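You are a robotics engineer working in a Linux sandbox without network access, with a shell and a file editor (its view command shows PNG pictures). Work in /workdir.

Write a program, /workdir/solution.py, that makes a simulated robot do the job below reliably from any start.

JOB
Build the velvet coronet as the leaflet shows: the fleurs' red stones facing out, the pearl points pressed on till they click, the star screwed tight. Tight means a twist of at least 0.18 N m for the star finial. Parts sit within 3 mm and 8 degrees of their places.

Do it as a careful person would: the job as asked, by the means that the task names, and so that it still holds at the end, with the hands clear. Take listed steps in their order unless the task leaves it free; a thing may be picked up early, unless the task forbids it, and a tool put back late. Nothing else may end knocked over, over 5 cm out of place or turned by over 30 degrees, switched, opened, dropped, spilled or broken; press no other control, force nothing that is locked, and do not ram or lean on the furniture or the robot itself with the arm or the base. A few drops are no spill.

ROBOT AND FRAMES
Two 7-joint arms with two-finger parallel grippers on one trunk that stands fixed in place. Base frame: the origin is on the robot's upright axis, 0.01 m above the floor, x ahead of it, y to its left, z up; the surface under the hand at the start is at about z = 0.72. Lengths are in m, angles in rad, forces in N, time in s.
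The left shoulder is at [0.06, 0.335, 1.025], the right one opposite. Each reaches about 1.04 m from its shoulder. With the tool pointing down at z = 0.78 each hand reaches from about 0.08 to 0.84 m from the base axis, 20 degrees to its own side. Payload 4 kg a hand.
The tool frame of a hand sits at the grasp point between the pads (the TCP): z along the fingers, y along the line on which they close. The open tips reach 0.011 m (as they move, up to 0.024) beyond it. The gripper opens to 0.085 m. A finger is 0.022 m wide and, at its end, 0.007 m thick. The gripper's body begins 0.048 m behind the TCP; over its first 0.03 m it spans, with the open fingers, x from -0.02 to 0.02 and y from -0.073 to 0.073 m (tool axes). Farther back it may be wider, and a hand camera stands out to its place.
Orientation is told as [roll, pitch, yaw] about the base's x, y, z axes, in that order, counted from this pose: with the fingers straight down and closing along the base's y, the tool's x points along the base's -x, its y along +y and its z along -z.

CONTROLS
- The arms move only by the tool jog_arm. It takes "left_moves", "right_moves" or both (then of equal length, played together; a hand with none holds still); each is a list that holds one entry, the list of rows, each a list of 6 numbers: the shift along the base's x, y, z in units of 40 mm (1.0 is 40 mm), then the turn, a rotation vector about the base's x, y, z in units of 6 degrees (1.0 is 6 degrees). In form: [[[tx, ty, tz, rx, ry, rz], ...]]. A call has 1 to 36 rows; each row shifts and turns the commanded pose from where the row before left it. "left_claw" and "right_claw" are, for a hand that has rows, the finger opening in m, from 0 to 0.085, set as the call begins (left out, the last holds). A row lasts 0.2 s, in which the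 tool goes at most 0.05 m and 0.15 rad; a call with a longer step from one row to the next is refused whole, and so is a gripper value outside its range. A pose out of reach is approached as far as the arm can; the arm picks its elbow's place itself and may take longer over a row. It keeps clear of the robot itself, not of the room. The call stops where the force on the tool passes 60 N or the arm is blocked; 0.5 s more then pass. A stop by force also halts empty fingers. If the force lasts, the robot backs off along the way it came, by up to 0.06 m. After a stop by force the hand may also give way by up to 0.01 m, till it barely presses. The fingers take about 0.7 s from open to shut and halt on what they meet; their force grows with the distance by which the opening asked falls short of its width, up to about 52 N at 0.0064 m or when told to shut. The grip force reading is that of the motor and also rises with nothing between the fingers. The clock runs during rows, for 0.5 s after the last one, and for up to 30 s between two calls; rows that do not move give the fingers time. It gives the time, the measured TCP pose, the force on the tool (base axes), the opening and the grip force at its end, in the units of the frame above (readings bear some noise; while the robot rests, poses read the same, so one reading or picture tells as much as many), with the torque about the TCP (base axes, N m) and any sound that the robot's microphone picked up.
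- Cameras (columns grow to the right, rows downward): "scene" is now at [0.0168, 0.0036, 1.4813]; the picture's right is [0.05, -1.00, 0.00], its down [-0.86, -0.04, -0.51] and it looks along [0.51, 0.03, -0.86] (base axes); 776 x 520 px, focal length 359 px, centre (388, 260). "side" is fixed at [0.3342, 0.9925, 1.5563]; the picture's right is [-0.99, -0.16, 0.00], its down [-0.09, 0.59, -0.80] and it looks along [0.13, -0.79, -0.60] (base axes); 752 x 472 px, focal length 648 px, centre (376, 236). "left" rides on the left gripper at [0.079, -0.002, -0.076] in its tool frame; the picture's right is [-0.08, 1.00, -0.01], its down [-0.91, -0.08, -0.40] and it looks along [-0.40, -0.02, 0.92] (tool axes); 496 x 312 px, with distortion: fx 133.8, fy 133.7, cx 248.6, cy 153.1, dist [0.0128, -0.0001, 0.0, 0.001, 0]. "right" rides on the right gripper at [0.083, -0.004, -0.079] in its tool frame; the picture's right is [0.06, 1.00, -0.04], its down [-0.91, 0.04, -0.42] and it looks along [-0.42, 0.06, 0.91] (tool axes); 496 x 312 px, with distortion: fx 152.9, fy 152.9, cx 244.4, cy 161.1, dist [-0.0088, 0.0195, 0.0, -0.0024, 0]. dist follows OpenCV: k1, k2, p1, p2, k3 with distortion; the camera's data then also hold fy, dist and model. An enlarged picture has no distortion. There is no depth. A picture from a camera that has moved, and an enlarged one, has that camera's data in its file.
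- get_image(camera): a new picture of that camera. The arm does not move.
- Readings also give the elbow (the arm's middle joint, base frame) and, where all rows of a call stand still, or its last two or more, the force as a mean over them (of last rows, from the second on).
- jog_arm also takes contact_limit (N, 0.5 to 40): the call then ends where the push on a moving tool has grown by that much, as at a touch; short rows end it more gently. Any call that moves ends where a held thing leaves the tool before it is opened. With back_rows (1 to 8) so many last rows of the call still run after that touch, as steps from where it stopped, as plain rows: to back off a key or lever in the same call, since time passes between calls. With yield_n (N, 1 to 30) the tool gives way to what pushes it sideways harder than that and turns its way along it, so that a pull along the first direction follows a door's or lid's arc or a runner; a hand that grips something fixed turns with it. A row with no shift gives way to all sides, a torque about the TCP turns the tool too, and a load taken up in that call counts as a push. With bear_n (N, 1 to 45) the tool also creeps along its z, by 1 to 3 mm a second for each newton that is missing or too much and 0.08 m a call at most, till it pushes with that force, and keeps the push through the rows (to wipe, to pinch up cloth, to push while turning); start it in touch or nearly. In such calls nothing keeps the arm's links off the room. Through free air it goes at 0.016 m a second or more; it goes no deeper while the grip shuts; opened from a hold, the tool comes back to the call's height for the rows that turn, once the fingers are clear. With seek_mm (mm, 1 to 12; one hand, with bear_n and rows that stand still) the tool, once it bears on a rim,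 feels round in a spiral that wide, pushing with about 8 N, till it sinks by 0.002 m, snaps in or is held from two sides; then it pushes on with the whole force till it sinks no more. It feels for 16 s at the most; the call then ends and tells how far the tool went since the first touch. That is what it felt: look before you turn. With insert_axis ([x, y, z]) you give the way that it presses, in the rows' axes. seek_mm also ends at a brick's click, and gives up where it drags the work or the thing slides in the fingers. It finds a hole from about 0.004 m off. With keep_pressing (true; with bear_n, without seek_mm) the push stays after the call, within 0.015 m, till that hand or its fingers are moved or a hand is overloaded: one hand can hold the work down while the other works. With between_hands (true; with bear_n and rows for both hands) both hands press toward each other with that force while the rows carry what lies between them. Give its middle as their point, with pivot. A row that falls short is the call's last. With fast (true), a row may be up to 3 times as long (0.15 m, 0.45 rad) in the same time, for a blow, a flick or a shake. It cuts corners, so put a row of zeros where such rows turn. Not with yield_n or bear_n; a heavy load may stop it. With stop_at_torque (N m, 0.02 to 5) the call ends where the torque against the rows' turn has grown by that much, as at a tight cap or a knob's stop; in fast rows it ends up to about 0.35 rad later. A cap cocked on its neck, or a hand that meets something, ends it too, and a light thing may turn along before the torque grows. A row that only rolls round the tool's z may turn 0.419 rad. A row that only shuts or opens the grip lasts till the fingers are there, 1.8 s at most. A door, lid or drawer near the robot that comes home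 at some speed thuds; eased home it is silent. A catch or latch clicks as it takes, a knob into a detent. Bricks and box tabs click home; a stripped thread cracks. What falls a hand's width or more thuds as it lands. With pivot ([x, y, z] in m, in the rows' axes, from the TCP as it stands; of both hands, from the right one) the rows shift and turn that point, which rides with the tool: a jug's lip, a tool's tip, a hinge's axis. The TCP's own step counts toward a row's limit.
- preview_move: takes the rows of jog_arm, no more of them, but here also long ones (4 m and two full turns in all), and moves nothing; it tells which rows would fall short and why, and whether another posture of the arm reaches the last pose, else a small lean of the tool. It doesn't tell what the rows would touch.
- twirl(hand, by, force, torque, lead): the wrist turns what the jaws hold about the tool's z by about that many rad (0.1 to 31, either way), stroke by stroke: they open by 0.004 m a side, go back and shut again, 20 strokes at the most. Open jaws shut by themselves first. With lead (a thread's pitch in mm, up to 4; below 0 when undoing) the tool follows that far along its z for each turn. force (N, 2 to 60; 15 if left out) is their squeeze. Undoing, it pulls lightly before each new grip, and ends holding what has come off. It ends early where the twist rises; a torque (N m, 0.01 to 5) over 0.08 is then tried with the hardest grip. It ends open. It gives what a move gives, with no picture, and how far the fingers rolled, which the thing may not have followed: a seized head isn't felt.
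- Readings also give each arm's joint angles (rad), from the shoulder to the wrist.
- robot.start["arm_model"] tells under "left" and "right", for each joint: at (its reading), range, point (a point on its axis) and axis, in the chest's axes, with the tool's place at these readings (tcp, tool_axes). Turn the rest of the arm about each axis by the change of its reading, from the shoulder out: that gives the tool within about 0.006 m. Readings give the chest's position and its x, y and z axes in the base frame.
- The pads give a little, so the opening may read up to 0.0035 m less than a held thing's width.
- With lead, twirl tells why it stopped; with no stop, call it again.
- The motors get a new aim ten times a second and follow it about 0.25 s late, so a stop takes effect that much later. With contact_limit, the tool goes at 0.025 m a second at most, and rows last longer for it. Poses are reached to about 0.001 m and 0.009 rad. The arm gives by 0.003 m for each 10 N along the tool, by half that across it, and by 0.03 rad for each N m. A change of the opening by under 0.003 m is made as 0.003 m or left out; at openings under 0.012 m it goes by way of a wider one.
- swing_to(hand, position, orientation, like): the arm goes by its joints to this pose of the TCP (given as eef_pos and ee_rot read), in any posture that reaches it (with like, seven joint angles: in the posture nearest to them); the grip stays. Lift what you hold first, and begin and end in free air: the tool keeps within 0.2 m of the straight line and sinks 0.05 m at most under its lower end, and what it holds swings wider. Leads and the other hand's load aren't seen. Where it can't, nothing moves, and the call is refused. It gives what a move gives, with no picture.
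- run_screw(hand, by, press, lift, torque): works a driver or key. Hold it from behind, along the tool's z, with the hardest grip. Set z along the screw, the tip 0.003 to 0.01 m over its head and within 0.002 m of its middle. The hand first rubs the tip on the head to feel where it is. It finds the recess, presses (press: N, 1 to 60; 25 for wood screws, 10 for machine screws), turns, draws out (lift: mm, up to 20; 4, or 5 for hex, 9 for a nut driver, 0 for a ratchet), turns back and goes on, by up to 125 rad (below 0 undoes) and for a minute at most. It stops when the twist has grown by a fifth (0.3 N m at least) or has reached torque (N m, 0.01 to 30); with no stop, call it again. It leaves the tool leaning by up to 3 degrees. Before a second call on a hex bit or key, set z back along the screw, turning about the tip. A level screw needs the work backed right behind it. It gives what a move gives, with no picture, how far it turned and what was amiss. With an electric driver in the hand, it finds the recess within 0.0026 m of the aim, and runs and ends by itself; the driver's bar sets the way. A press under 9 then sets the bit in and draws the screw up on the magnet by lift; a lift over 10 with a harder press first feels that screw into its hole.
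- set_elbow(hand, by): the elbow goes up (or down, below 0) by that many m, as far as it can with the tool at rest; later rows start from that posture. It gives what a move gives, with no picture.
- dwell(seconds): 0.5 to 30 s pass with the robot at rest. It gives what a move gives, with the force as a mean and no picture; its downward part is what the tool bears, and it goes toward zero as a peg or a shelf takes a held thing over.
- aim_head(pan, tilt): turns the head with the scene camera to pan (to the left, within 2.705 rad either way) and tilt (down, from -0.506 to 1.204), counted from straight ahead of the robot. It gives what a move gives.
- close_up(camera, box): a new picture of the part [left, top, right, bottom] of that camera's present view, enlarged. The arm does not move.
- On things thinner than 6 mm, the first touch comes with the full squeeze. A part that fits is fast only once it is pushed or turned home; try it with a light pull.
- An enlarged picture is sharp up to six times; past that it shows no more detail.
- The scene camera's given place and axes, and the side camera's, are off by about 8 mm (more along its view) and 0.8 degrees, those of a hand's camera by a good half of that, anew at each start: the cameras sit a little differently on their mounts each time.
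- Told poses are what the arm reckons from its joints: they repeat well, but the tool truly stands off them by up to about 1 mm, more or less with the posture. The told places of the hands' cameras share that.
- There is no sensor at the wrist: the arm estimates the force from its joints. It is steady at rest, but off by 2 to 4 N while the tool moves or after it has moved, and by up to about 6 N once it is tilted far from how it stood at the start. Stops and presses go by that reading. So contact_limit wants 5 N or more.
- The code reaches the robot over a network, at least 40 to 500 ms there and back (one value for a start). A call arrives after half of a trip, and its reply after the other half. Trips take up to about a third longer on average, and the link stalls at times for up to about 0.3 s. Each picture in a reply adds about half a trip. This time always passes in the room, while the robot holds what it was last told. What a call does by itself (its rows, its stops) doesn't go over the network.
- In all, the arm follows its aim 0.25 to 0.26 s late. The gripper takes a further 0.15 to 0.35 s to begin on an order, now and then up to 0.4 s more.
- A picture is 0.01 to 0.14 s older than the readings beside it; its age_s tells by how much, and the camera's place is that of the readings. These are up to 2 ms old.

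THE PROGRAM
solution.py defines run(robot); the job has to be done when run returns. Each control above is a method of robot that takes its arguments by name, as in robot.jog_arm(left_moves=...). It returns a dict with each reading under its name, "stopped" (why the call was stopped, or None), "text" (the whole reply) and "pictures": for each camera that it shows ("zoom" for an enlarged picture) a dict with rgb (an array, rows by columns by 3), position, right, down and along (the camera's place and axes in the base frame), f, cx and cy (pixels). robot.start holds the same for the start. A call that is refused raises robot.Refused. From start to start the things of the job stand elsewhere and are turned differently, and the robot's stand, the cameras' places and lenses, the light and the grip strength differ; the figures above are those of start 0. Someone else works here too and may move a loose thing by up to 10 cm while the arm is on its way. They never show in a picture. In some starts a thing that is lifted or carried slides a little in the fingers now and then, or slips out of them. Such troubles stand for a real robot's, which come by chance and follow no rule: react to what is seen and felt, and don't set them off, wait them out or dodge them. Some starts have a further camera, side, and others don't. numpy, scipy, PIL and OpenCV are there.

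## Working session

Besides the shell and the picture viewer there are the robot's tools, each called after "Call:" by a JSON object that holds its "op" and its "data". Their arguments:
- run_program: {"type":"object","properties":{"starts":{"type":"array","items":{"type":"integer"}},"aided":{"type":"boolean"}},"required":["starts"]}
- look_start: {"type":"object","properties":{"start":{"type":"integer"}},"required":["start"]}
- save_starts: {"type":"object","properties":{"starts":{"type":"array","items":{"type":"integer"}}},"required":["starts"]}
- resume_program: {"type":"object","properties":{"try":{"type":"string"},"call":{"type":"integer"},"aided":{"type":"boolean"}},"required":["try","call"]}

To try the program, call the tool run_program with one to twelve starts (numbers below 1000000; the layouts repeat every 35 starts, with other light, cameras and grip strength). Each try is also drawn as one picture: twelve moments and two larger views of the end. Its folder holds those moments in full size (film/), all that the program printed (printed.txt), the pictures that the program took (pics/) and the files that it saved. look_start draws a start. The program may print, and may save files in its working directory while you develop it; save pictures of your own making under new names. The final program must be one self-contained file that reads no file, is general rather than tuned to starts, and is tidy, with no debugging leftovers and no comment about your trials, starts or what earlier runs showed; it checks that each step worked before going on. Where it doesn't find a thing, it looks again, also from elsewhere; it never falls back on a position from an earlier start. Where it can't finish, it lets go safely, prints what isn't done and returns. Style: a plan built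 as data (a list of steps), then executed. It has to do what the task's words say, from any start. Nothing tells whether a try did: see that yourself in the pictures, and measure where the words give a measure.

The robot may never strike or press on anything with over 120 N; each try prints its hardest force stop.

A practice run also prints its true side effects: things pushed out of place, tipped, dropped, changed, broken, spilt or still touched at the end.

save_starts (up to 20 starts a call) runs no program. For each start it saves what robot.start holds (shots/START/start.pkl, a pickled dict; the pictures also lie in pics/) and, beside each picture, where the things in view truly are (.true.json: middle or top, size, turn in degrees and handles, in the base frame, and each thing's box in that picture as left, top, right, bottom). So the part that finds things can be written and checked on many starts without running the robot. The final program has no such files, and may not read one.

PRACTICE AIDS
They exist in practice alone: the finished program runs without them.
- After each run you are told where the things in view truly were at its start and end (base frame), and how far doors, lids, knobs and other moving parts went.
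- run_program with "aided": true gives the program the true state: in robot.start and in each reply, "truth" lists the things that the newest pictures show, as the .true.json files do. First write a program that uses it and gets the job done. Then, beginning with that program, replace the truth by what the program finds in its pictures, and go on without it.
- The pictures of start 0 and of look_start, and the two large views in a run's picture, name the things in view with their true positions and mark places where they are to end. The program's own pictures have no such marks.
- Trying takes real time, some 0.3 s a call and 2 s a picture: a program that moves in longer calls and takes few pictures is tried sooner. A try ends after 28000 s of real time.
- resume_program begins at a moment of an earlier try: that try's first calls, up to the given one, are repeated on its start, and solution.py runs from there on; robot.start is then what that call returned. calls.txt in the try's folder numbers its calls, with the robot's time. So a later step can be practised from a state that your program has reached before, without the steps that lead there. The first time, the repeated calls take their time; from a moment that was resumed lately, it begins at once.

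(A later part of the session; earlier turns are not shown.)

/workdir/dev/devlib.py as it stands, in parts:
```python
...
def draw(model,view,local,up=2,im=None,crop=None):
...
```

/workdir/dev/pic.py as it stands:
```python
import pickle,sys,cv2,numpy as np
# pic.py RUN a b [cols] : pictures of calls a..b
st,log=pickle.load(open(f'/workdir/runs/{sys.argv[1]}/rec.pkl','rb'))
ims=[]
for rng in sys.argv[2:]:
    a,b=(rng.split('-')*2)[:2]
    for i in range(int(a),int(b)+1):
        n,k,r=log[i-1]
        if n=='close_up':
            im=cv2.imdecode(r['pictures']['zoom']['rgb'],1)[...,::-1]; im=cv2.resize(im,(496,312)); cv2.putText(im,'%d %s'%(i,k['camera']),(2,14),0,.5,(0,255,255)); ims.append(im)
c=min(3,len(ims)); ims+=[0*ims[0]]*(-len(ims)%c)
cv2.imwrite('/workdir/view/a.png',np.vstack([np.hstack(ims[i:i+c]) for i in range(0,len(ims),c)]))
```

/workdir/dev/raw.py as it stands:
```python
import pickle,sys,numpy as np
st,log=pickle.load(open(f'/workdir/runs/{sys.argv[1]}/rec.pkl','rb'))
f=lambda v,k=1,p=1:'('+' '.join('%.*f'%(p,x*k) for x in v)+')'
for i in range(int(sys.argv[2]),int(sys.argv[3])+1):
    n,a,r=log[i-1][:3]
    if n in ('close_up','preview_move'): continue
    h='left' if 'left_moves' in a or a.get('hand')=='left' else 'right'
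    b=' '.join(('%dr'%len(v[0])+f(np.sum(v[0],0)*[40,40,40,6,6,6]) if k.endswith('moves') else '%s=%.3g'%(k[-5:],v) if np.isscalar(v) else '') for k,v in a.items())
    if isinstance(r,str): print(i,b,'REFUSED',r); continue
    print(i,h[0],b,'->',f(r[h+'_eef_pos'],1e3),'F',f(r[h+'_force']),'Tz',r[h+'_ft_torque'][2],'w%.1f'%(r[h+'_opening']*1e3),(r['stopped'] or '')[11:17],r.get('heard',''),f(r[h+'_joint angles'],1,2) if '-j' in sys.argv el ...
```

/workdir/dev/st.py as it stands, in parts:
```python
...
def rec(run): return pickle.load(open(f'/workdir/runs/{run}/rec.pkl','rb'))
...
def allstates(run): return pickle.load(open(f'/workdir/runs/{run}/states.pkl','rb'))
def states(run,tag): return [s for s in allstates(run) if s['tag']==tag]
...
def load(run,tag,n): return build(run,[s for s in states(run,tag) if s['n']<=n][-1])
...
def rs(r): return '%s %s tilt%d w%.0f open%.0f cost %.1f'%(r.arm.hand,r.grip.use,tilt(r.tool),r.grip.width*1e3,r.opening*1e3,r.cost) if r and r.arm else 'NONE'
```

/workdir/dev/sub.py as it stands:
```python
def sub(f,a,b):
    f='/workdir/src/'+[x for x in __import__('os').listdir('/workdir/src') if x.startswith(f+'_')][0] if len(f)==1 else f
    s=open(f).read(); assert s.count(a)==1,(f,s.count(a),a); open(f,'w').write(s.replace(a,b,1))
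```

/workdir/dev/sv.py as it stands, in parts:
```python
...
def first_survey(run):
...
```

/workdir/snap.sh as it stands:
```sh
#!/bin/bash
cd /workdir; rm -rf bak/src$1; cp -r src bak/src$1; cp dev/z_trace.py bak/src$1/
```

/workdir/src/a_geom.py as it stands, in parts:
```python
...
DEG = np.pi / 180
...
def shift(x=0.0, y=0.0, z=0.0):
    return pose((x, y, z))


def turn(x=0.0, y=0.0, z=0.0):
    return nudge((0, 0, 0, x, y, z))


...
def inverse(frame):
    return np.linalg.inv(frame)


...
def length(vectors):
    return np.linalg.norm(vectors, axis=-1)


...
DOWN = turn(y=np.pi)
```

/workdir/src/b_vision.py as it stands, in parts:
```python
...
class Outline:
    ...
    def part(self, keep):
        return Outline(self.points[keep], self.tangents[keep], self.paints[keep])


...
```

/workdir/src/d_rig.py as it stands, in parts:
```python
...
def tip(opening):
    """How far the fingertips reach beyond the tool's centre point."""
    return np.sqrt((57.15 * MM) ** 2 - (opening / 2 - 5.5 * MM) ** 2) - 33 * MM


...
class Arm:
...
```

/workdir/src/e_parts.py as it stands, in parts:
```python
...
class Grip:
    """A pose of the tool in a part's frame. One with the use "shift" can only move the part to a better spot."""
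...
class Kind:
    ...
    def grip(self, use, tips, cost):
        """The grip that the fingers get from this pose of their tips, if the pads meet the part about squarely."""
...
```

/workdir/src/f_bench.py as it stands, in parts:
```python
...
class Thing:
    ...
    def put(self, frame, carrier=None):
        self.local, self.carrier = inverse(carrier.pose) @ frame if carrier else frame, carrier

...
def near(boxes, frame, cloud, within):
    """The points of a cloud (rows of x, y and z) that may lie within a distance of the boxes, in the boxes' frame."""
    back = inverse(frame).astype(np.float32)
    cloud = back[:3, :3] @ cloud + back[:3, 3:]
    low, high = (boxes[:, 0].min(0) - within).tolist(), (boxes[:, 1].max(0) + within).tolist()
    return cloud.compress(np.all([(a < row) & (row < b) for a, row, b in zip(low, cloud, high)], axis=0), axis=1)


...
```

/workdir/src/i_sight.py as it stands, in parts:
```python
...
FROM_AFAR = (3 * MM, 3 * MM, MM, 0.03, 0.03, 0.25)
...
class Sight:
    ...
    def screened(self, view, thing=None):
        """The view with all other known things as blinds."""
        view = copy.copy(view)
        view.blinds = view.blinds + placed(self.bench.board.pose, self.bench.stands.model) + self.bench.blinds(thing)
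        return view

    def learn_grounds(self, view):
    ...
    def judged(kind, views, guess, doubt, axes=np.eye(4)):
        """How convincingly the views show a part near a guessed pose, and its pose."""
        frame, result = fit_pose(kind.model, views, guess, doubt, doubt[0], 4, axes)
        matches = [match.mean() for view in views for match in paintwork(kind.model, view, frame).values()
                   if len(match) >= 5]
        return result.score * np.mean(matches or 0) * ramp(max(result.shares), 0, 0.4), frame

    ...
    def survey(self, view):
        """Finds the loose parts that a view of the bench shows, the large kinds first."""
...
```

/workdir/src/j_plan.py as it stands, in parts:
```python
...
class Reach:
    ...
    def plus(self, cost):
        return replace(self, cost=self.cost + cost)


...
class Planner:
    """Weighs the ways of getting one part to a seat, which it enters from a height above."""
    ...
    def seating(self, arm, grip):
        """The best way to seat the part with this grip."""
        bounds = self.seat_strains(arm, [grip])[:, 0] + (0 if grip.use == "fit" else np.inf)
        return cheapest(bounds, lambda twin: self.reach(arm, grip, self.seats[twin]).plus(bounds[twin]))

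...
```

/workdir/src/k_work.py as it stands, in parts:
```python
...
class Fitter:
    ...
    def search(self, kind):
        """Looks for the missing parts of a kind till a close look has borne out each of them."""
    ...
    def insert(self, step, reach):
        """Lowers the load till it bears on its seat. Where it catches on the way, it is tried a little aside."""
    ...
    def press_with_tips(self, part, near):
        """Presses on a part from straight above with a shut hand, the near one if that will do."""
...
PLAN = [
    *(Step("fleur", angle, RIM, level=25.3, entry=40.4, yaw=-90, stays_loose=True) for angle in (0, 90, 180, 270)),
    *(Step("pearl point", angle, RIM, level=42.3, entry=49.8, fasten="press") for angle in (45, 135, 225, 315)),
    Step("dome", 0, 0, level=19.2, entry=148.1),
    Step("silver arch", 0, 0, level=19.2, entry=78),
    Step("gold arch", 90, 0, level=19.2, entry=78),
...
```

```bash
cd /workdir && cat > dev/e41.py <<'EOF'
from sub import sub
sub('k','''    def press_with_tips(self, part, near):
        """Presses on a part from straight above with a shut hand, the near one if that will do."""
        tips = Grip("fit", shift(z=part.kind.half + tip(0)) @ DOWN, 0, 0)
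        planner = Planner(self.rig, self.bench, part, part.pose, 0.02)
        reach = min(planner.seating(near, tips), planner.seating(near.other, tips).plus(1), key=lambda way: way.cost)
        if not reach:
''','''    def press_with_tips(self, part, nearer):
        reach = Planner(self.rig, self.bench, part, part.pose, 0.02).pressing(nearer)
        if not reach:
''')
sub('j','''    def handing(self, arm, grip):
''','''    def pressing(self, nearer):
        """The best way to set shut fingers on the seated part: as upright as can be, or they slide off."""
        grips = [Grip("fit", shift(z=self.kind.half) @ DOWN @ turn(y=pitch * DEG) @ shift(z=-tip(0)), 0, abs(pitch) / 6)
                 for pitch in range(-12, 13, 6)]
        return min((self.seating(arm, grip).plus(grip.cost + (arm is not nearer)) for arm in self.arms for grip in grips),
                   key=lambda reach: reach.cost)

    def handing(self, arm, grip):
''')
EOF
cd dev && python3 e41.py; cat > q9.py <<'EOF'
from st import *
for run,n in (('028_start87',236),('040_start66',275),('040_start132',375)):
    F,s=load(run,'insert',n); r=s['reach']; part=r.arm.load; part.put(r.frame,F.bench.band); r.arm.load=None
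    print(rs(Planner(F.rig,F.bench,part,part.pose,.02).pressing(r.arm)))
EOF
python3 q9.py; cat > x_tips.py <<'EOF'


_bear=Arm.bear
Arm.bear=lambda arm,f,*a: _bear(arm,8 if f==48 else f,*a)
del PLAN[8:]
EOF
cd ..; cat build.sh; ./build.sh dev/x_tips.py; ./snap.sh 041
```

```text
left fit tilt0 w0 open14 cost 1.0
right fit tilt6 w0 open14 cost 2.2
left fit tilt0 w0 open14 cost 0.0
#!/bin/bash
cd /workdir
if [ "$1" = final ]; then cat src/[a-y]_*.py > solution.py; else cat src/[a-y]_*.py $1 dev/z_trace.py dev/z_dev.py > solution.py; fi
python3 -c "import solution" && wc -l solution.py
2538 solution.py
```

Call:
{"op": "run_program", "data": {"starts": [132,66,59,87], "aided": true}}

```text
start 132: the program ran to its end; ended at 1429 s after 755 calls; force stops 2, the hardest at 61 N; side effects: none; picture: runs/041_start132/film.png
truly, at the start (base frame, m): coronet band middle [0.628, 0.05, 0.808], turned -104.0 degrees; velvet dome middle [0.609, 0.276, 0.77], turned -104.0 degrees; silver arch middle [0.716, 0.25, 0.775], turned -104.0 degrees; gold arch middle [0.777, 0.236, 0.778], turned -104.0 degrees; gold fleur middle [0.488, -0.08, 0.763], turned 76.0 degrees; gold fleur middle [0.56, -0.085, 0.764], turned 76.0 degrees; gold fleur middle [0.627, -0.101, 0.764], turned 76.0 degrees; gold fleur middle [0.694, -0.117, 0.764], turned 76.0 degrees; gold collar middle [0.486, -0.194, 0.738], turned -104.0 degrees; blue orb middle [0.586, -0.253, 0.747], turned 151.0 degrees; pearl point middle [0.427, -0.2, 0.74], turned -110.0 degrees; pearl point middle [0.445, -0.123, 0.74], turned 74.0 degrees; pearl point middle [0.614, -0.159, 0.75], turned -104.0 degrees; pearl point middle [0.702, -0.309, 0.731], turned -88.0 degrees; star finial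 middle [0.637, -0.285, 0.735], turned 155.0 degrees; coronet board middle [0.628, 0.05, 0.736], turned -104.0 degrees
truly, at the end (base frame, m): coronet band middle [0.646, 0.03, 0.808], turned -107.0 degrees; velvet dome middle [0.665, 0.252, 0.77], turned -109.0 degrees; silver arch middle [0.753, 0.222, 0.775], turned -107.0 degrees; gold arch middle [0.813, 0.203, 0.778], turned -107.0 degrees; gold fleur middle [0.624, -0.04, 0.789], turned -107.0 degrees; gold fleur middle [0.668, 0.1, 0.789], turned 73.0 degrees; gold fleur middle [0.716, 0.008, 0.789], turned -17.0 degrees; gold fleur middle [0.577, 0.052, 0.789], turned 163.0 degrees; gold collar middle [0.488, -0.205, 0.738], turned -107.0 degrees; blue orb middle [0.584, -0.27, 0.747], turned 147.0 degrees; pearl point middle [0.613, 0.094, 0.792], turned -136.0 degrees; pearl point middle [0.71, 0.063, 0.792], turned -136.0 degrees; pearl point middle [0.679, -0.034, 0.792], turned -158.0 degrees; pearl point middle [0.582, -0.003, 0.792], turned -9.0 degrees; star finial middle [0.635, -0.301, 0.736], turned 145.0 degrees
The coronet is built.
real 2353 wait 1873 cpu 472 calls 755 pics 231

start 66: the program ran to its end; ended at 610 s after 390 calls; force stops 0; side effects: none; picture: runs/041_start66/film.png
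truly, at the start (base frame, m): coronet band middle [0.554, 0.033, 0.806], turned -59.0 degrees; velvet dome middle [0.337, 0.28, 0.768], turned -134.0 degrees; silver arch middle [0.477, 0.23, 0.774], turned -59.0 degrees; gold arch middle [0.528, 0.261, 0.777], turned -59.0 degrees; gold fleur middle [0.551, -0.16, 0.763], turned 109.0 degrees; gold fleur middle [0.6, -0.105, 0.764], turned 121.0 degrees; gold fleur middle [0.656, -0.07, 0.764], turned 121.0 degrees; gold fleur middle [0.713, -0.035, 0.764], turned 121.0 degrees; gold collar middle [0.617, -0.31, 0.73], turned 130.0 degrees; blue orb middle [0.686, -0.28, 0.739], turned -122.0 degrees; pearl point middle [0.727, -0.235, 0.732], turned 33.0 degrees; pearl point middle [0.594, -0.272, 0.74], turned 87.0 degrees; pearl point middle [0.787, -0.223, 0.732], turned -92.0 degrees; pearl point middle [0.743, -0.084, 0.75], turned -59.0 degrees; star finial middle [0.849, -0.143, 0.731], turned -143.0 degrees; coronet leaflet middle [0.77, 0.208, 0.858], turned -64.0 degrees
truly, at the end (base frame, m): coronet band middle [0.554, 0.035, 0.806], turned -58.0 degrees; velvet dome middle [0.337, 0.28, 0.768], turned -134.0 degrees; silver arch middle [0.477, 0.23, 0.774], turned -59.0 degrees; gold arch middle [0.528, 0.261, 0.777], turned -59.0 degrees; gold fleur middle [0.517, 0.095, 0.788], turned 124.0 degrees; gold fleur middle [0.591, -0.025, 0.788], turned -58.0 degrees; gold fleur middle [0.614, 0.072, 0.788], turned 33.0 degrees; gold fleur middle [0.494, -0.002, 0.788], turned -148.0 degrees; gold collar middle [0.617, -0.31, 0.73], turned 130.0 degrees; blue orb middle [0.686, -0.28, 0.739], turned -122.0 degrees; pearl point middle [0.538, -0.033, 0.791], turned -57.0 degrees; pearl point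 middle [0.57, 0.102, 0.791], turned -147.0 degrees; pearl point middle [0.487, 0.051, 0.791], turned -130.0 degrees; pearl point middle [0.621, 0.019, 0.791], turned -90.0 degrees; star finial middle [0.849, -0.143, 0.731], turned -143.0 degrees
The coronet is built.
real 929 wait 788 cpu 133 calls 390 pics 107

start 59: the program ran to its end; ended at 724 s after 399 calls; force stops 0; side effects: none; picture: runs/041_start59/film.png
truly, at the start (base frame, m): coronet band middle [0.383, -0.013, 0.806], turned -92.0 degrees; velvet dome middle [0.318, 0.199, 0.77], turned -92.0 degrees; silver arch middle [0.426, 0.196, 0.774], turned -92.0 degrees; gold arch middle [0.486, 0.194, 0.777], turned -92.0 degrees; gold fleur middle [0.277, -0.13, 0.763], turned 67.0 degrees; gold fleur middle [0.346, -0.156, 0.764], turned 88.0 degrees; gold fleur middle [0.413, -0.157, 0.764], turned 88.0 degrees; gold fleur middle [0.48, -0.159, 0.764], turned 88.0 degrees; gold collar middle [0.297, -0.346, 0.73], turned -36.0 degrees; blue orb middle [0.458, -0.35, 0.738], turned -89.0 degrees; pearl point middle [0.249, -0.282, 0.74], turned -67.0 degrees; pearl point middle [0.352, -0.35, 0.731], turned -127.0 degrees; pearl point middle [0.29, -0.22, 0.74], turned -72.0 degrees; pearl point middle [0.478, -0.217, 0.75], turned -92.0 degrees; star finial middle [0.429, -0.368, 0.731], turned 84.0 degrees; coronet leaflet middle [0.65, -0.09, 0.858], turned -91.0 degrees
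truly, at the end (base frame, m): coronet band middle [0.383, -0.014, 0.806], turned -91.0 degrees; velvet dome middle [0.318, 0.199, 0.77], turned -91.0 degrees; silver arch middle [0.426, 0.196, 0.774], turned -91.0 degrees; gold arch middle [0.479, 0.195, 0.778], turned -91.0 degrees; gold fleur middle [0.385, 0.058, 0.788], turned 89.0 degrees; gold fleur middle [0.382, -0.085, 0.788], turned -91.0 degrees; gold fleur middle [0.454, -0.015, 0.788], turned -1.0 degrees; gold fleur middle [0.312, -0.012, 0.788], turned 179.0 degrees; gold collar middle [0.297, -0.346, 0.73], turned -36.0 degrees; blue orb middle [0.458, -0.35, 0.738], turned -89.0 degrees; pearl point middle [0.334, 0.037, 0.791], turned 117.0 degrees; pearl point middle [0.333, -0.062, 0.791], turned -4.0 degrees; pearl point middle [0.433, 0.035, 0.791], turned 27.0 degrees; pearl point middle [0.432, -0.064, 0.791], turned -71.0 degrees; star finial middle [0.429, -0.368, 0.731], turned 84.0 degrees
The coronet is built.
real 1148 wait 995 cpu 143 calls 399 pics 105

start 87: the program ran to its end; ended at 596 s after 377 calls; force stops 0; side effects: none; picture: runs/041_start87/film.png
truly, at the start (base frame, m): coronet band middle [0.574, 0.057, 0.816], turned -100.0 degrees; velvet dome middle [0.523, 0.385, 0.778], turned -158.0 degrees; silver arch middle [0.652, 0.266, 0.783], turned -100.0 degrees; gold arch middle [0.715, 0.255, 0.786], turned -100.0 degrees; gold fleur middle [0.439, -0.091, 0.771], turned 79.0 degrees; gold fleur middle [0.513, -0.084, 0.772], turned 80.0 degrees; gold fleur middle [0.582, -0.097, 0.772], turned 80.0 degrees; gold fleur middle [0.651, -0.109, 0.772], turned 80.0 degrees; gold collar middle [0.439, -0.151, 0.745], turned -129.0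 degrees; blue orb middle [0.588, -0.289, 0.745], turned -164.0 degrees; pearl point middle [0.547, -0.256, 0.747], turned 2.0 degrees; pearl point middle [0.404, -0.286, 0.738], turned 87.0 degrees; pearl point middle [0.571, -0.156, 0.757], turned -100.0 degrees; pearl point middle [0.64, -0.168, 0.757], turned -100.0 degrees; star finial middle [0.67, -0.307, 0.737], turned 71.0 degrees; coronet board middle [0.574, 0.057, 0.743], turned -100.0 degrees
truly, at the end (base frame, m): coronet band middle [0.574, 0.057, 0.816], turned -100.0 degrees; velvet dome middle [0.523, 0.385, 0.778], turned -158.0 degrees; silver arch middle [0.652, 0.266, 0.783], turned -100.0 degrees; gold arch middle [0.723, 0.253, 0.786], turned -100.0 degrees; gold fleur middle [0.562, -0.016, 0.797], turned -100.0 degrees; gold fleur middle [0.648, 0.044, 0.797], turned -10.0 degrees; gold fleur middle [0.588, 0.131, 0.797], turned 80.0 degrees; gold fleur middle [0.501, 0.071, 0.797], turned 170.0 degrees; gold collar middle [0.439, -0.151, 0.745], turned -129.0 degrees; blue orb middle [0.588, -0.289, 0.745], turned -164.0 degrees; pearl point middle [0.532, 0.117, 0.8], turned -17.0 degrees; pearl point middle [0.514, 0.015, 0.8], turned 57.0 degrees; pearl point middle [0.616, -0.003, 0.8], turned -67.0 degrees; pearl point middle [0.634, 0.099, 0.8], turned 11.0 degrees; star finial middle [0.67, -0.307, 0.737], turned 71.0 degrees
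truly, parts that move: teal mailer right inner wall turns from 90 (shut) to 0 (open) degrees: -0 at the start, -0 to -0 on the way, -0 at the end
The coronet is built.
real 949 wait 822 cpu 117 calls 377 pics 103
```

```bash
cd /workdir && awk '/STEP the pearl point at 45/{f=1} f' runs/041_start132/trace.txt | grep -v "gripped\|inspect\|confirm\|touch $\|hand_over\|close_in" | cut -c1-170 | head -90; for s in 66 59 87; do grep "bear\|TROUBLE" runs/041_start$s/trace.txt | cut -c1-100; done
```

```text
[229] STEP the pearl point at 45 degrees clock 367.70
[251]  aim (-0.2 -0.0 0.3 0.9 -0.1 -0.1) band (-0.1 0.2 0.2) e(-1.2 0.0 1.2) t0/0 part e(-0.3 -0.0 0.3) t1/1
[251]  insert right fit tilt1 w14 open28 cost 0.9
[253]  inserted (0.2 0.2 0.9 0.2 -0.2 0.0) F (-0.4 2.6 2.8)
[255]  bear (0.3 0.0 -0.1 0.1 0.0 -0.0) F (-1.9 2.1 10.9)
[271]   ! jog_arm the arm was blocked snap
[271]  bear (0.5 -0.1 -1.4 -0.1 0.4 -0.1) F (-1.4 1.5 3.8)
[275]  inplace True 0.71 (0.9 -0.3 1.0 -0.2 -0.1 -1.4) e(-1.1 -0.5 0.3) t0/0
[275] STEP the pearl point at 135 degrees clock 454.50
[308]  aim (0.5 -0.4 -0.3 0.1 1.4 0.0) band (0.4 -0.3 -0.3) e(-0.8 -0.3 1.2) t0/0 part e(-0.4 -1.3 -0.3) t1/2
[308]  insert left fit tilt1 w14 open28 cost 0.3
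[310]  inserted (-0.2 0.1 1.2 -0.1 -0.4 -0.0) F (2.2 -1.6 1.1)
[311]  bear (-0.1 0.2 -0.1 -0.2 -0.2 0.1) F (2.2 -2.1 7.3)
[327]   ! jog_arm the arm was blocked snap
[327]  bear (1.7 0.3 -0.9 -0.4 0.2 0.2) F (-1.1 -0.8 2.3)
[331]  inplace True 0.66 (-0.0 -0.3 -0.2 -1.3 1.1 -1.8) e(-0.1 -0.4 0.3) t0/0
[331] STEP the pearl point at 225 degrees clock 571.30
[340] TROUBLE the pearl point is no longer where it was
[340] STEP the pearl point at 225 degrees clock 606.70
[355] TROUBLE the left hand has not reached its goal
[355] STEP the pearl point at 225 degrees clock 659.10
[358] TROUBLE the left hand has not reached its goal
[358] STEP the pearl point at 225 degrees clock 662.10
[359]  laying left shift tilt12 w12 open20 cost 6.5 (-200.0 -100.0 7.6)
[361]   ! jog_arm the force on the tool passed its limit at 61 N (the readings are from  
[365]   ! jog_arm the force on the tool passed its limit at 60 N (the readings are from  
[365] TROUBLE the left hand has no free way
[365] STEP the pearl point at 225 degrees clock 693.40
[366]  laying left shift tilt12 w12 open20 cost 6.6 (-200.0 -100.0 7.6)
[384] TROUBLE the fingers have not got hold of the part
[384] STEP the pearl point at 225 degrees clock 740.80
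[396] TROUBLE the fingers have not got hold of the part
[396] STEP the pearl point at 225 degrees clock 779.90
[404] survey pe:332,157 pe:-201,-100
[442]  aim (-0.6 -0.1 1.3 0.1 0.2 -0.0) band (-0.1 0.4 0.0) e(-0.9 -0.9 1.4) t0/0 part e(-0.6 -0.3 -0.2) t1/0
[442]  insert right fit tilt15 w14 open28 cost 0.5
[444]  inserted (-0.3 -0.1 0.5 0.1 -0.0 -0.0) F (-0.8 0.4 2.8)
[446]  bear (0.0 -0.1 -0.1 -0.0 0.1 0.1) F (-1.7 -0.7 10.4)
[462]   ! jog_arm  snap
[462]  bear (-0.4 0.2 -2.2 -0.0 0.0 0.1) F (-0.4 -1.9 54.4)
[466]  inplace True 0.67 (0.0 -0.5 -0.1 0.9 -0.9 1.5) e(-0.2 -0.2 0.5) t0/0
[466] STEP the pearl point at 315 degrees clock 902.50
[480] TROUBLE the fingers have not got hold of the part
[480] STEP the pearl point at 315 degrees clock 932.10
[492] TROUBLE the fingers have not got hold of the part
[492] STEP the pearl point at 315 degrees clock 955.40
[500] survey pe:332,157
[519] TROUBLE the fingers have not got hold of the part
[519] STEP the pearl point at 315 degrees clock 996.40
[531] TROUBLE the fingers have not got hold of the part
[531] STEP the pearl point at 315 degrees clock 1020.30
[539] survey pe:332,157
[557] TROUBLE the fingers have not got hold of the part
[557] STEP the pearl point at 315 degrees clock 1060.90
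[569] TROUBLE the fingers have not got hold of the part
[569] STEP the pearl point at 315 degrees clock 1086.00
[577] survey pe:332,157
[595] TROUBLE the fingers have not got hold of the part
[595] STEP the pearl point at 315 degrees clock 1131.40
[607] TROUBLE the fingers have not got hold of the part
[607] STEP the pearl point at 315 degrees clock 1154.40
[615] survey pe:332,157
[633] TROUBLE the fingers have not got hold of the part
[633] STEP the pearl point at 315 degrees clock 1202.50
[645] TROUBLE the fingers have not got hold of the part
[645] STEP the pearl point at 315 degrees clock 1227.00
[653] survey pe:332,157
[672] TROUBLE the fingers have not got hold of the part
[672] STEP the pearl point at 315 degrees clock 1280.60
[684]  laying right shift tilt41 w12 open20 cost 7.0 (-200.0 -100.0 7.6)
[725]  aim (-0.4 -0.4 0.6 -0.0 -0.2 0.1) band (0.1 0.7 0.1) e(-1.1 -0.3 1.6) t0/0 part e(-0.5 0.2 0.7) t0/0
[725]  insert right fit tilt1 w14 open28 cost 0.1
[727]  inserted (-0.0 0.4 0.9 0.1 0.1 -0.0) F (-1.1 0.2 0.4)
[728]  bear (-0.4 0.0 -0.1 0.1 -0.4 0.1) F (-0.6 0.0 7.0)
[743]   ! jog_arm  snap
[743]  bear (-0.6 -0.6 -2.6 0.1 0.6 -0.2) F (-2.2 -0.3 41.2)
[747]  inplace True 0.64 (-0.1 0.3 0.3 0.1 0.0 -2.6) e(0.3 -0.8 0.7) t0/0
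[755]  inplace True 0.31 (-0.2 0.6 -0.4 0.2 0.4 0.5) e(-1.1 -1.2 -0.3) t0/0
[755]  inplace True 0.52 (0.1 -0.2 0.0 0.5 -0.1 -0.0) e(-0.2 -1.2 -0.3) t0/0
[755]  inplace True 0.48 (0.1 -0.0 0.0 -0.1 -0.5 0.1) e(-0.3 -0.4 -0.3) t0/0
[755]  inplace True 0.50 (0.9 -0.5 -0.1 0.6 -0.7 0.1) e(-2.1 -0.4 -0.3) t0/0
[51] bearings k 97.70 e(0.7 0.8 1.4) t0/0 table (375.9 118.7 -0.3)
[227]  bear (0.0 0.0 0.0 0.0 0.0 0.0) F (-0.2 1.0 -0.6)
[268]  bear (0.0 0.0 0.0 0.0 0.0 0.0) F (-0.9 1.0 -0.2)
[309]  bear (0.0 0.0 0.0 0.0 0.0 0.0) F (-0.1 -1.1 -5.7)
[377]  bear (0.0 0.0 0.0 0.0 0.0 0.0) F (-0.7 -1.1 -0.2)
[53] bearings k 98.86 e(-0.1 -0.5 1.6) t0/0 table (376.3 123.9 0.9)
[192]  bear (0.0 0.1 -0.1 0.2 -0.2 -0.0) F (1.4 0.3 9.9)
[205]  bear (-0.5 -0.4 -1.9 0.0 0.1 0.1) F (-1.5 -2.0 35.8)
[240] TROUBLE the left hand has not reached its goal
[254]  bear (0.0 -0.1 -0.2 0.2 -0.2 -0.1) F (-0.8 -1.0 10.6)
[268]  bear (0.1 -0.1 -1.9 -0.2 -0.5 0.1) F (1.7 1.5 40.1)
[309]  bear (-0.1 0.1 -0.1 0.2 -0.1 0.0) F (0.3 -2.0 11.8)
[323]  bear (-0.1 -0.3 -2.1 -0.0 -0.2 0.1) F (2.4 2.1 43.2)
[373]  bear (-0.2 0.0 -0.1 -0.2 -0.2 0.1) F (3.1 3.8 11.2)
[387]  bear (0.3 0.0 -1.8 0.1 0.3 -0.0) F (0.1 2.8 40.4)
[53] bearings k 103.37 e(0.5 -0.3 1.5) t0/0 table (374.8 117.2 -0.0)
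[193]  bear (0.1 0.1 -0.1 0.1 0.0 0.1) F (-0.2 0.2 8.9)
[209]  bear (-0.7 -0.9 -1.4 -0.3 0.0 0.2) F (-2.2 0.4 2.3)
[237]  bear (-0.4 0.1 -0.1 -0.0 -0.2 0.0) F (0.2 0.0 8.9)
[253]  bear (0.5 0.5 -1.0 -0.0 -0.2 -0.4) F (-2.1 0.1 1.7)
[297]  bear (-0.1 -0.2 -0.3 -0.0 -0.1 -0.0) F (-1.4 1.7 8.1)
[311]  bear (-0.1 -0.1 -2.2 0.3 0.4 0.1) F (0.2 0.3 37.8)
[350]  bear (0.0 0.0 -0.1 0.2 -0.2 -0.1) F (0.6 0.2 6.3)
[365]  bear (-0.4 -0.3 -2.2 -0.1 0.0 0.2) F (0.8 2.6 38.9)
```

```bash
cd /workdir && awk '/STEP the pearl point at 225/{f=1} f' runs/041_start132/trace.txt | cut -c1-150 | sed -n 1,34p; echo ...;  awk '/STEP the pearl point at 315/{f=1} f' runs/041_start132/trace.txt | grep "close_in\|confirm\|touch" | cut -c1-110 | head -24; python3 dev/raw.py 041_start132 352 366 | cut -c1-140; python3 dev/raw.py 041_start132 477 481 | cut -c1-140; grep -B7 -A3 "TROUBLE" runs/041_start59/trace.txt | cut -c1-140;  python3 dev/raw.py 041_start59 236 243 | cut -c1-140; grep "TROUBLE" runs/041_start132/trace.txt | head -3
```

```text
[331] STEP the pearl point at 225 degrees clock 571.30
[337]  inspect pearl point (290.6 -137.1 6.7) 0.57 e(-1.3 -0.8 -0.5) t87/88
[340] TROUBLE the pearl point is no longer where it was
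[340] STEP the pearl point at 225 degrees clock 606.70
[346]  inspect pearl point (265.1 -120.1 6.3) 0.57 e(-0.7 0.0 -0.9) t87/88
[349]  confirm (-0.1 0.1 0.3 -0.5 0.3 -0.6) 0.58 low 0.00 e(-0.8 0.1 -0.5) t88/88
[349]  close_in left pass tilt12 w12 open20 cost 5.4
[351]  gripped 11.90 (-0.3 -0.2 -0.5 0.2 0.1 0.3)
[352]  hand_over (-200.0 -70.0 90.0)
[355] TROUBLE the left hand has not reached its goal
[355] STEP the pearl point at 225 degrees clock 659.10
[356]  hand_over (-200.0 -70.0 90.0)
[358] TROUBLE the left hand has not reached its goal
[358] STEP the pearl point at 225 degrees clock 662.10
[359]  laying left shift tilt12 w12 open20 cost 6.5 (-200.0 -100.0 7.6)
[361]   ! jog_arm the force on the tool passed its limit at 61 N (the readings are from  
[365]   ! jog_arm the force on the tool passed its limit at 60 N (the readings are from  
[365] TROUBLE the left hand has no free way
[365] STEP the pearl point at 225 degrees clock 693.40
[366]  laying left shift tilt12 w12 open20 cost 6.6 (-200.0 -100.0 7.6)
[369]   ! jog_arm touch 
[378]  inspect pearl point (-200.6 -100.5 7.1) 0.68 e(-0.1 -1.2 -0.1) t89/88
[381]  confirm (0.1 -0.0 0.0 -0.3 0.4 0.1) 0.47 low 0.55 e(-0.0 -1.3 -0.1) t88/88
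[381]  close_in left pass tilt1 w12 open26 cost 4.7
[382]   ! jog_arm touch 
[384] TROUBLE the fingers have not got hold of the part
[384] STEP the pearl point at 225 degrees clock 740.80
[390]  inspect pearl point (-200.8 -100.5 7.1) 0.69 e(-0.1 -1.0 -0.1) t89/88
[393]  confirm (0.4 -0.2 0.3 -0.7 0.8 0.2) 0.83 low 0.79 e(0.3 -1.2 0.2) t88/88
[393]  close_in left pass tilt1 w12 open26 cost 4.8
[394]   ! jog_arm touch 
[396] TROUBLE the fingers have not got hold of the part
[396] STEP the pearl point at 225 degrees clock 779.90
[404] survey pe:332,157 pe:-201,-100
...
[477]  confirm (0.1 0.1 0.6 -0.2 -0.0 0.0) 0.64 low 1.39 e(-0.5 -0.5 1.1) t88/88
[477]  close_in right pass tilt13 w12 open26 cost 6.8
[478]   ! jog_arm touch 
[489]  confirm (0.1 0.2 0.6 0.0 0.0 -0.1) 0.59 low 1.23 e(-0.5 -0.4 1.0) t88/88
[489]  close_in right pass tilt28 w12 open26 cost 7.0
[490]   ! jog_arm touch 
[516]  confirm (-0.3 0.0 0.5 -0.8 -0.0 -0.0) 0.68 low 1.13 e(-0.5 -0.5 0.9) t88/88
[516]  close_in right pass tilt16 w12 open20 cost 7.9
[528]  confirm (-0.3 -0.3 -0.3 -0.8 -0.0 0.2) 0.59 low 1.11 e(-0.5 -0.5 0.9) t88/88
[528]  close_in right pass tilt29 w12 open16 cost 8.9
[529]   ! jog_arm touch 
[554]  confirm (-0.3 -0.0 0.1 -1.2 -0.0 -0.2) 0.58 low 1.12 e(-0.4 -0.6 0.9) t88/88
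[554]  close_in right pass tilt27 w12 open26 cost 9.9
[555]   ! jog_arm touch 
[566]  confirm (0.0 0.2 1.2 0.3 0.0 -0.3) 0.65 low 1.09 e(-0.5 -0.7 0.8) t88/88
[566]  close_in right pass tilt14 w12 open26 cost 9.5
[567]   ! jog_arm touch 
[592]  confirm (-0.3 0.0 0.0 -0.7 -0.0 0.2) 0.60 low 1.39 e(-0.4 -0.3 1.2) t89/88
[592]  close_in right pass tilt29 w12 open16 cost 9.8
[604]  confirm (0.2 0.2 0.8 0.5 0.0 -0.1) 0.69 low 1.43 e(-1.2 -0.5 1.2) t88/88
[604]  close_in right pass tilt17 w12 open20 cost 10.9
[630]  confirm (-0.3 -0.0 0.3 -0.1 0.0 -0.2) 0.63 low 1.19 e(-1.3 -0.7 1.0) t88/88
[630]  close_in right shift tilt16 w14 open22 cost 12.1
[631]   ! jog_arm touch 
352 l 4r(0.0 0.0 30.0 0.0 0.0 0.0) -> (442.7 -189.0 790.1) F (1.4 -2.3 0.7) Tz -0.02 w11.9   
354 l 36r(68.4 266.6 45.0 10.3 -6.1 194.5) -> (510.5 77.3 834.9) F (0.3 -2.6 0.7) Tz 0.1 w11.9   
355 l 13r(96.2 205.2 -9.0 -40.7 -0.0 16.3) -> (607.2 282.2 832.5) F (-4.3 -2.2 15.4) Tz -0.03 w11.9   
356 r conds=0.5 -> (359.2 -548.9 1079.6) F (-1.6 2.7 1.0) Tz -0.22 w28.0   
358 l 2r(-0.1 0.1 -2.0 0.1 0.0 -0.0) -> (607.2 282.4 832.4) F (-4.1 -3.5 17.5) Tz -0.02 w11.9   
359 r conds=0.5 -> (359.2 -548.8 1079.6) F (-1.6 2.5 0.9) Tz -0.23 w28.0   
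361 l 27r(-29.3 -26.7 -47.5 28.4 -79.6 -159.3) -> (600.4 286.1 826.9) F (-0.3 -3.9 5.9) Tz 0.08 w11.9 row 20  
362 l 9r(0.0 0.0 253.0 0.0 0.0 0.0) limit=15 -> (600.3 287.0 1077.6) F (0.6 -3.2 1.6) Tz 0.06 w11.9   
478 r 9r(0.2 -8.6 -38.9 0.0 -0.0 0.0) limit=10 -> (702.3 -317.7 758.9) F (-0.9 1.7 1.3) Tz -0.11 w24.8 row 9   
479 r 3r(0.0 0.0 0.0 0.0 0.0 0.0) _claw=0.0259 -> (702.4 -317.6 759.0) F (-0.2 1.8 0.6) Tz -0.14 w24.8   
480 r 4r(-0.3 8.9 39.0 0.0 0.0 0.0) -> (701.6 -308.5 797.6) F (0.4 0.1 -0.5) Tz -0.37 w24.8   
[220]  confirm (0.0 -0.0 0.1 0.2 0.1 0.1) 0.55 low 0.29 e(0.6 -0.1 -0.5) t88/88
[220]  close_in left pass tilt2 w12 open26 cost 4.5
[222]  gripped 12.10 (1.0 -0.9 -0.6 0.2 0.2 0.2)
[223]  hand_over (-200.0 0.0 90.0)
[230]  confirm (0.5 -0.0 0.6 0.5 0.1 0.1) 0.67 low 73.72 e(0.2 0.1 0.3) t35/36
[230]  close_in right fit tilt35 w13 open27 cost 1.0
[232]  gripped 13.30 (-0.5 0.0 -0.4 0.1 -0.0 0.2)
[240] TROUBLE the left hand has not reached its goal
[240] STEP the pearl point at 135 degrees clock 442.80
[251]  aim (0.1 0.3 0.5 0.1 2.2 -0.0) band (0.1 -0.0 0.2) e(-0.0 -0.2 1.6) t0/0 part e(-0.2 -0.1 -0.0) t2/0
[251]  insert right fit tilt2 w13 open27 cost 0.0
236 l 13r(-28.4 305.3 236.2 55.0 -13.4 -25.8) -> (360.2 549.9 1080.2) F (1.0 -0.6 -0.7) Tz 0.06 w27.3   
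238 r 17r(43.9 -136.6 -5.2 -35.4 18.3 -57.3) -> (433.0 34.0 839.2) F (0.7 -0.5 -0.5) Tz -0.02 w13.3   
240 l 17r(152.9 -351.8 -255.2 -30.9 1.4 -102.3) -> (517.3 196.3 832.2) F (1.7 1.2 15.4) Tz 0.34 w28.5   
241 r conds=0.5 -> (432.9 34.1 839.5) F (0.2 -0.5 0.7) Tz -0.15 w13.3   
243 l 15r(-154.2 352.5 252.8 22.6 -9.8 43.8) -> (359.2 550.9 1077.4) F (1.3 -1.1 -1.4) Tz 0.16 w27.3   
[148] TROUBLE the fleur is not where it seemed to be
[162] TROUBLE the fleur is not where it seemed to be
[182] TROUBLE the fleur is not where it seemed to beTraceback (most recent call last):
  File "/workdir/dev/raw.py", line 8, in <module>
    b=' '.join(('%dr'%len(v[0])+f(np.sum(v[0],0)*[40,40,40,6,6,6]) if k.endswith('moves') else '%s=%.3g'%(k[-5:],v) if np.isscalar(v) else '') for k,v in a.items())
  File "/workdir/dev/raw.py", line 8, in <genexpr>
    b=' '.join(('%dr'%len(v[0])+f(np.sum(v[0],0)*[40,40,40,6,6,6]) if k.endswith('moves') else '%s=%.3g'%(k[-5:],v) if np.isscalar(v) else '') for k,v in a.items())
                                                                                               ~~~~~~~~~^~~~~~~~~~~
TypeError: must be real number, not str
```

```bash
cd /workdir && python3 dev/pic.py 041_start132 332-353
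```

```text
(no output)
```

View /workdir/view/a.png

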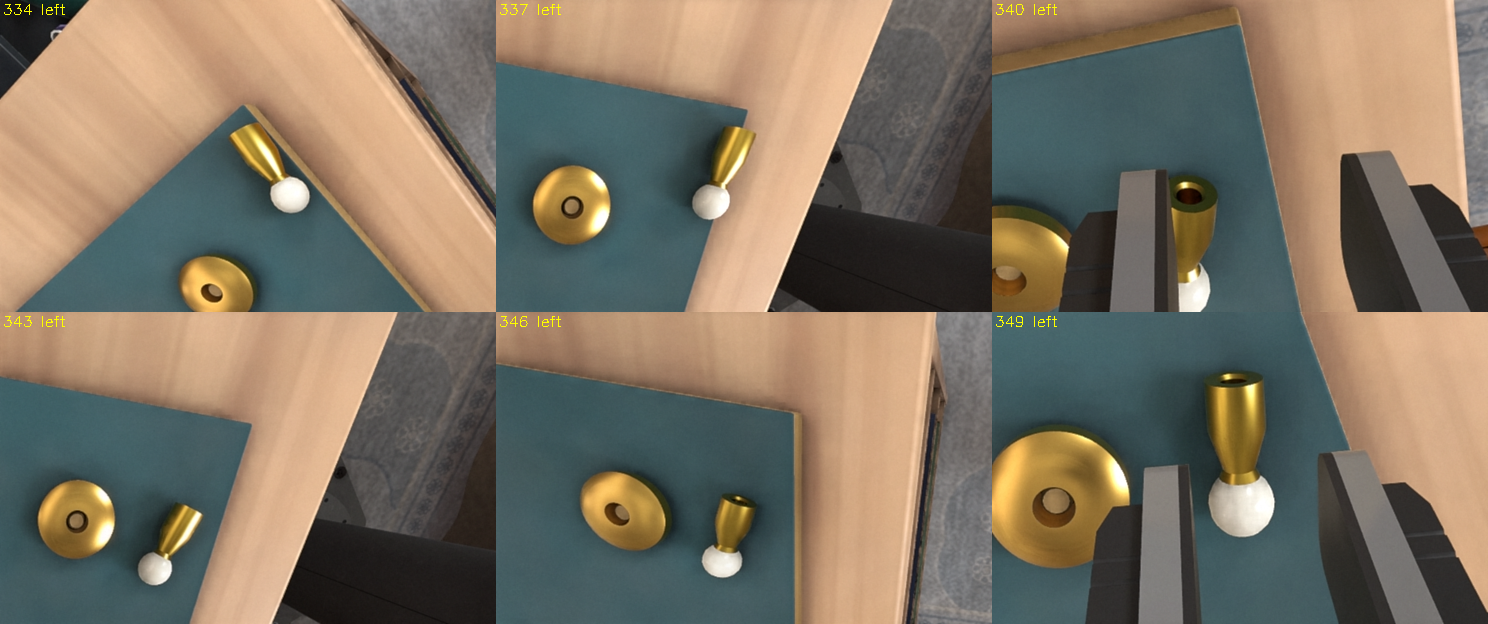

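```bash
cd /workdir && grep -n "survey" runs/041_start132/trace.txt | head -4 | cut -c1-200; grep -n "survey\|silver" runs/027_start82/trace.txt | cut -c1-220 | head; cat > dev/e42.py <<'EOF'
from sub import sub
sub('k','''        self.sight.survey(self.sight.learn_grounds(overview))

''','''        self.sight.survey(self.sight.learn_grounds(overview))
        for kind in bench.kinds.values():
            if kind.bulky:
                with suppress(Trouble):
                    self.search(kind)

''')
sub('j','''self.kind.radius > 0.04''','''self.kind.bulky''')
sub('e','''        self.radius = length(self.corners).max()
''','''        self.radius = length(self.corners).max()
        self.bulky = self.radius > 0.04
''')
EOF
cd dev && python3 e42.py && cd .. && grep -n "0\.04\b" src/*.py | cut -c1-140; python3 - <<'EOF'
import sys; sys.path.insert(0,'/workdir/dev')
from sv import *
F,v,truth=first_survey('027_start82'); F.sight.survey(v)
print([(t['name'],t['centre'],t.get('turn')) for t in truth if 'arch' in t['name'] or 'dome' in t['name']])
im=None
for p in F.bench.parts:
    if p.known: im=draw(p.kind.model,v,inverse(v.pose)@p.pose,up=1,im=im)
cv2.imwrite('/workdir/view/a.png',im[:,:1200])
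EOF
```

```text
2:[53] survey fl:148,-34 fl:-285,116 fl:148,35 fl:160,-106 pe:332,157 pe:211,-138 pe:291,-138 pe:206,35
37:[156] survey fl:-285,116 pe:332,157 pe:211,-138 pe:291,-138 pe:206,35
40:[174] survey fl:161,-108 pe:332,157 pe:211,-138 pe:291,-138 pe:206,35
43:[182] survey fl:MISS pe:332,157 pe:211,-138 pe:291,-138 pe:206,35
2:[51] survey fl:159,-98 fl:145,102 fl:145,-34 fl:144,34 pe:296,19 pe:362,-6 pe:329,-99 pe:340,-66 do:-211,-70 si:-211,37 go:-211,99 co:290,-117 or:337,74 st:359,114
55:[201] survey pe:296,19 pe:185,-20 pe:329,-99 pe:340,-66 do:-211,-70 si:-211,37 go:-211,99 co:290,-117 or:337,74 st:359,114
132:[420] STEP the silver arch clock 853.30
133:[428]  inspect silver arch (-210.0 37.6 43.0) 0.29 e(1.0 -0.5 2.2) t0/0
188:[577] survey st:181,-63
src/d_rig.py:5:ROW = np.array([0.04] * 3 + [6 * DEG] * 3)
src/d_rig.py:10:BACK_OFF = 0.04
src/e_parts.py:64:        self.bulky = self.radius > 0.04
src/f_bench.py:136:        return min(gap(boxes, near(boxes, tool, obstacles, 0.04), 0.04), self.headroom(boxes, tool))
src/h_setup.py:93:    spots = mover.lookouts(arm, apply(bench.band.pose, (0, 0, 0.04)), 0.26)
src/h_setup.py:105:        view = arm.camera.look(apply(bench.band.pose, disc(0.1, 0.01, 0.04, "band").points))
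src/h_setup.py:117:    doubt = np.r_[upright(0.03, 0.015, 0.05), 0.04, [0.5 * MM] * 3, ([0.008] * 3 + [0.015] * 3) * 3]
src/h_setup.py:130:        marks = lathe([(0.07, 0.04)], "band", 4).points
[('velvet dome', [0.709, 0.266, 0.783], None), ('silver arch', [0.795, 0.202, 0.787], None), ('gold arch', [0.844, 0.166, 0.79], None)]
```

View /workdir/view/a.png

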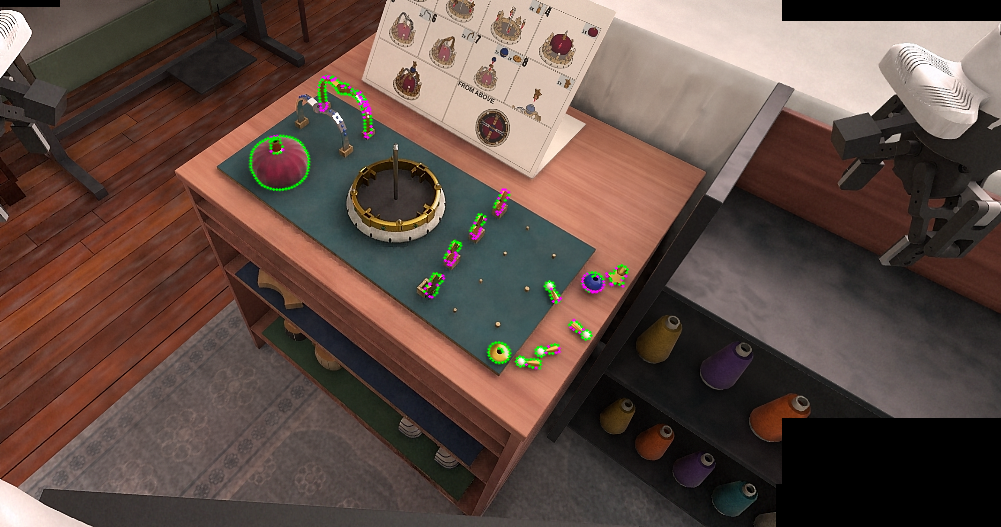

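```bash
cd /workdir && cat > dev/e43.py <<'EOF'
from sub import sub
sub('k','''        for kind in bench.kinds.values():
            if kind.bulky:
                with suppress(Trouble):
                    self.search(kind)
''','')
sub('k','''        """The loose part that is easiest to take for a step, and an arm that can look at it."""
        self.search(self.bench.kinds[step.name])
''','''        """The loose part that is easiest to take for a step, and an arm that can look at it.

        The bulky parts are looked for as well, since the hands have to keep clear of them.
        """
        for kind in (self.bench.kinds[step.name], *(kind for kind in self.bench.kinds.values() if kind.bulky)):
            self.search(kind)
''')
EOF
cd dev && python3 e43.py && cat > q10.py <<'EOF'
from sv import *
R=[]
for run in sorted(os.path.basename(os.path.dirname(f)) for f in glob.glob('/workdir/runs/0[234][0789]*/states.pkl')):
    if run<'027': continue
    s0=[s for s in allstates(run) if s['parts']][0]; F,v,truth=first_survey(run)
    for p,(l,c) in zip(F.bench.parts,s0['parts']): p.put(l)
    R.append((run,*[round(float(F.sight.judged(p.kind,[F.sight.screened(v,p)],p.pose,FROM_AFAR)[0]),2) if p.known else -1 for p in F.bench.parts[8:11]]))
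    rec.cache_clear(); allstates.cache_clear()
for i in (1,2,3): print([(r[0],r[i]) for r in sorted(R,key=lambda r:r[i])[:6]])
EOF
python3 q10.py; grep -h "inspect silver" ../runs/0[234][06789]*/trace.txt | sed 's/.*) \([0-9.]*\) [et].*/\1/' | sort -n | head -8 | tr '\n' ' '
```

```text
[('040_start59', 0.26), ('040_start97', 0.34), ('028_start78', 0.36), ('029_start78', 0.36), ('029_start88', 0.36), ('039_start30', 0.37)]
[('027_start82', 0.14), ('040_start66', 0.17), ('039_start56', 0.22), ('027_start35', 0.31), ('028_start35', 0.31), ('027_start45', 0.34)]
[('027_start82', 0.27), ('040_start66', 0.33), ('039_start56', 0.36), ('027_start46', 0.44), ('028_start77', 0.49), ('040_start58', 0.49)]
0.26 0.27 0.28 0.28 0.29 0.29 0.30 0.30 
```

```bash
cd /workdir && ./build.sh && ./snap.sh 042
```

```text
2538 solution.py
```

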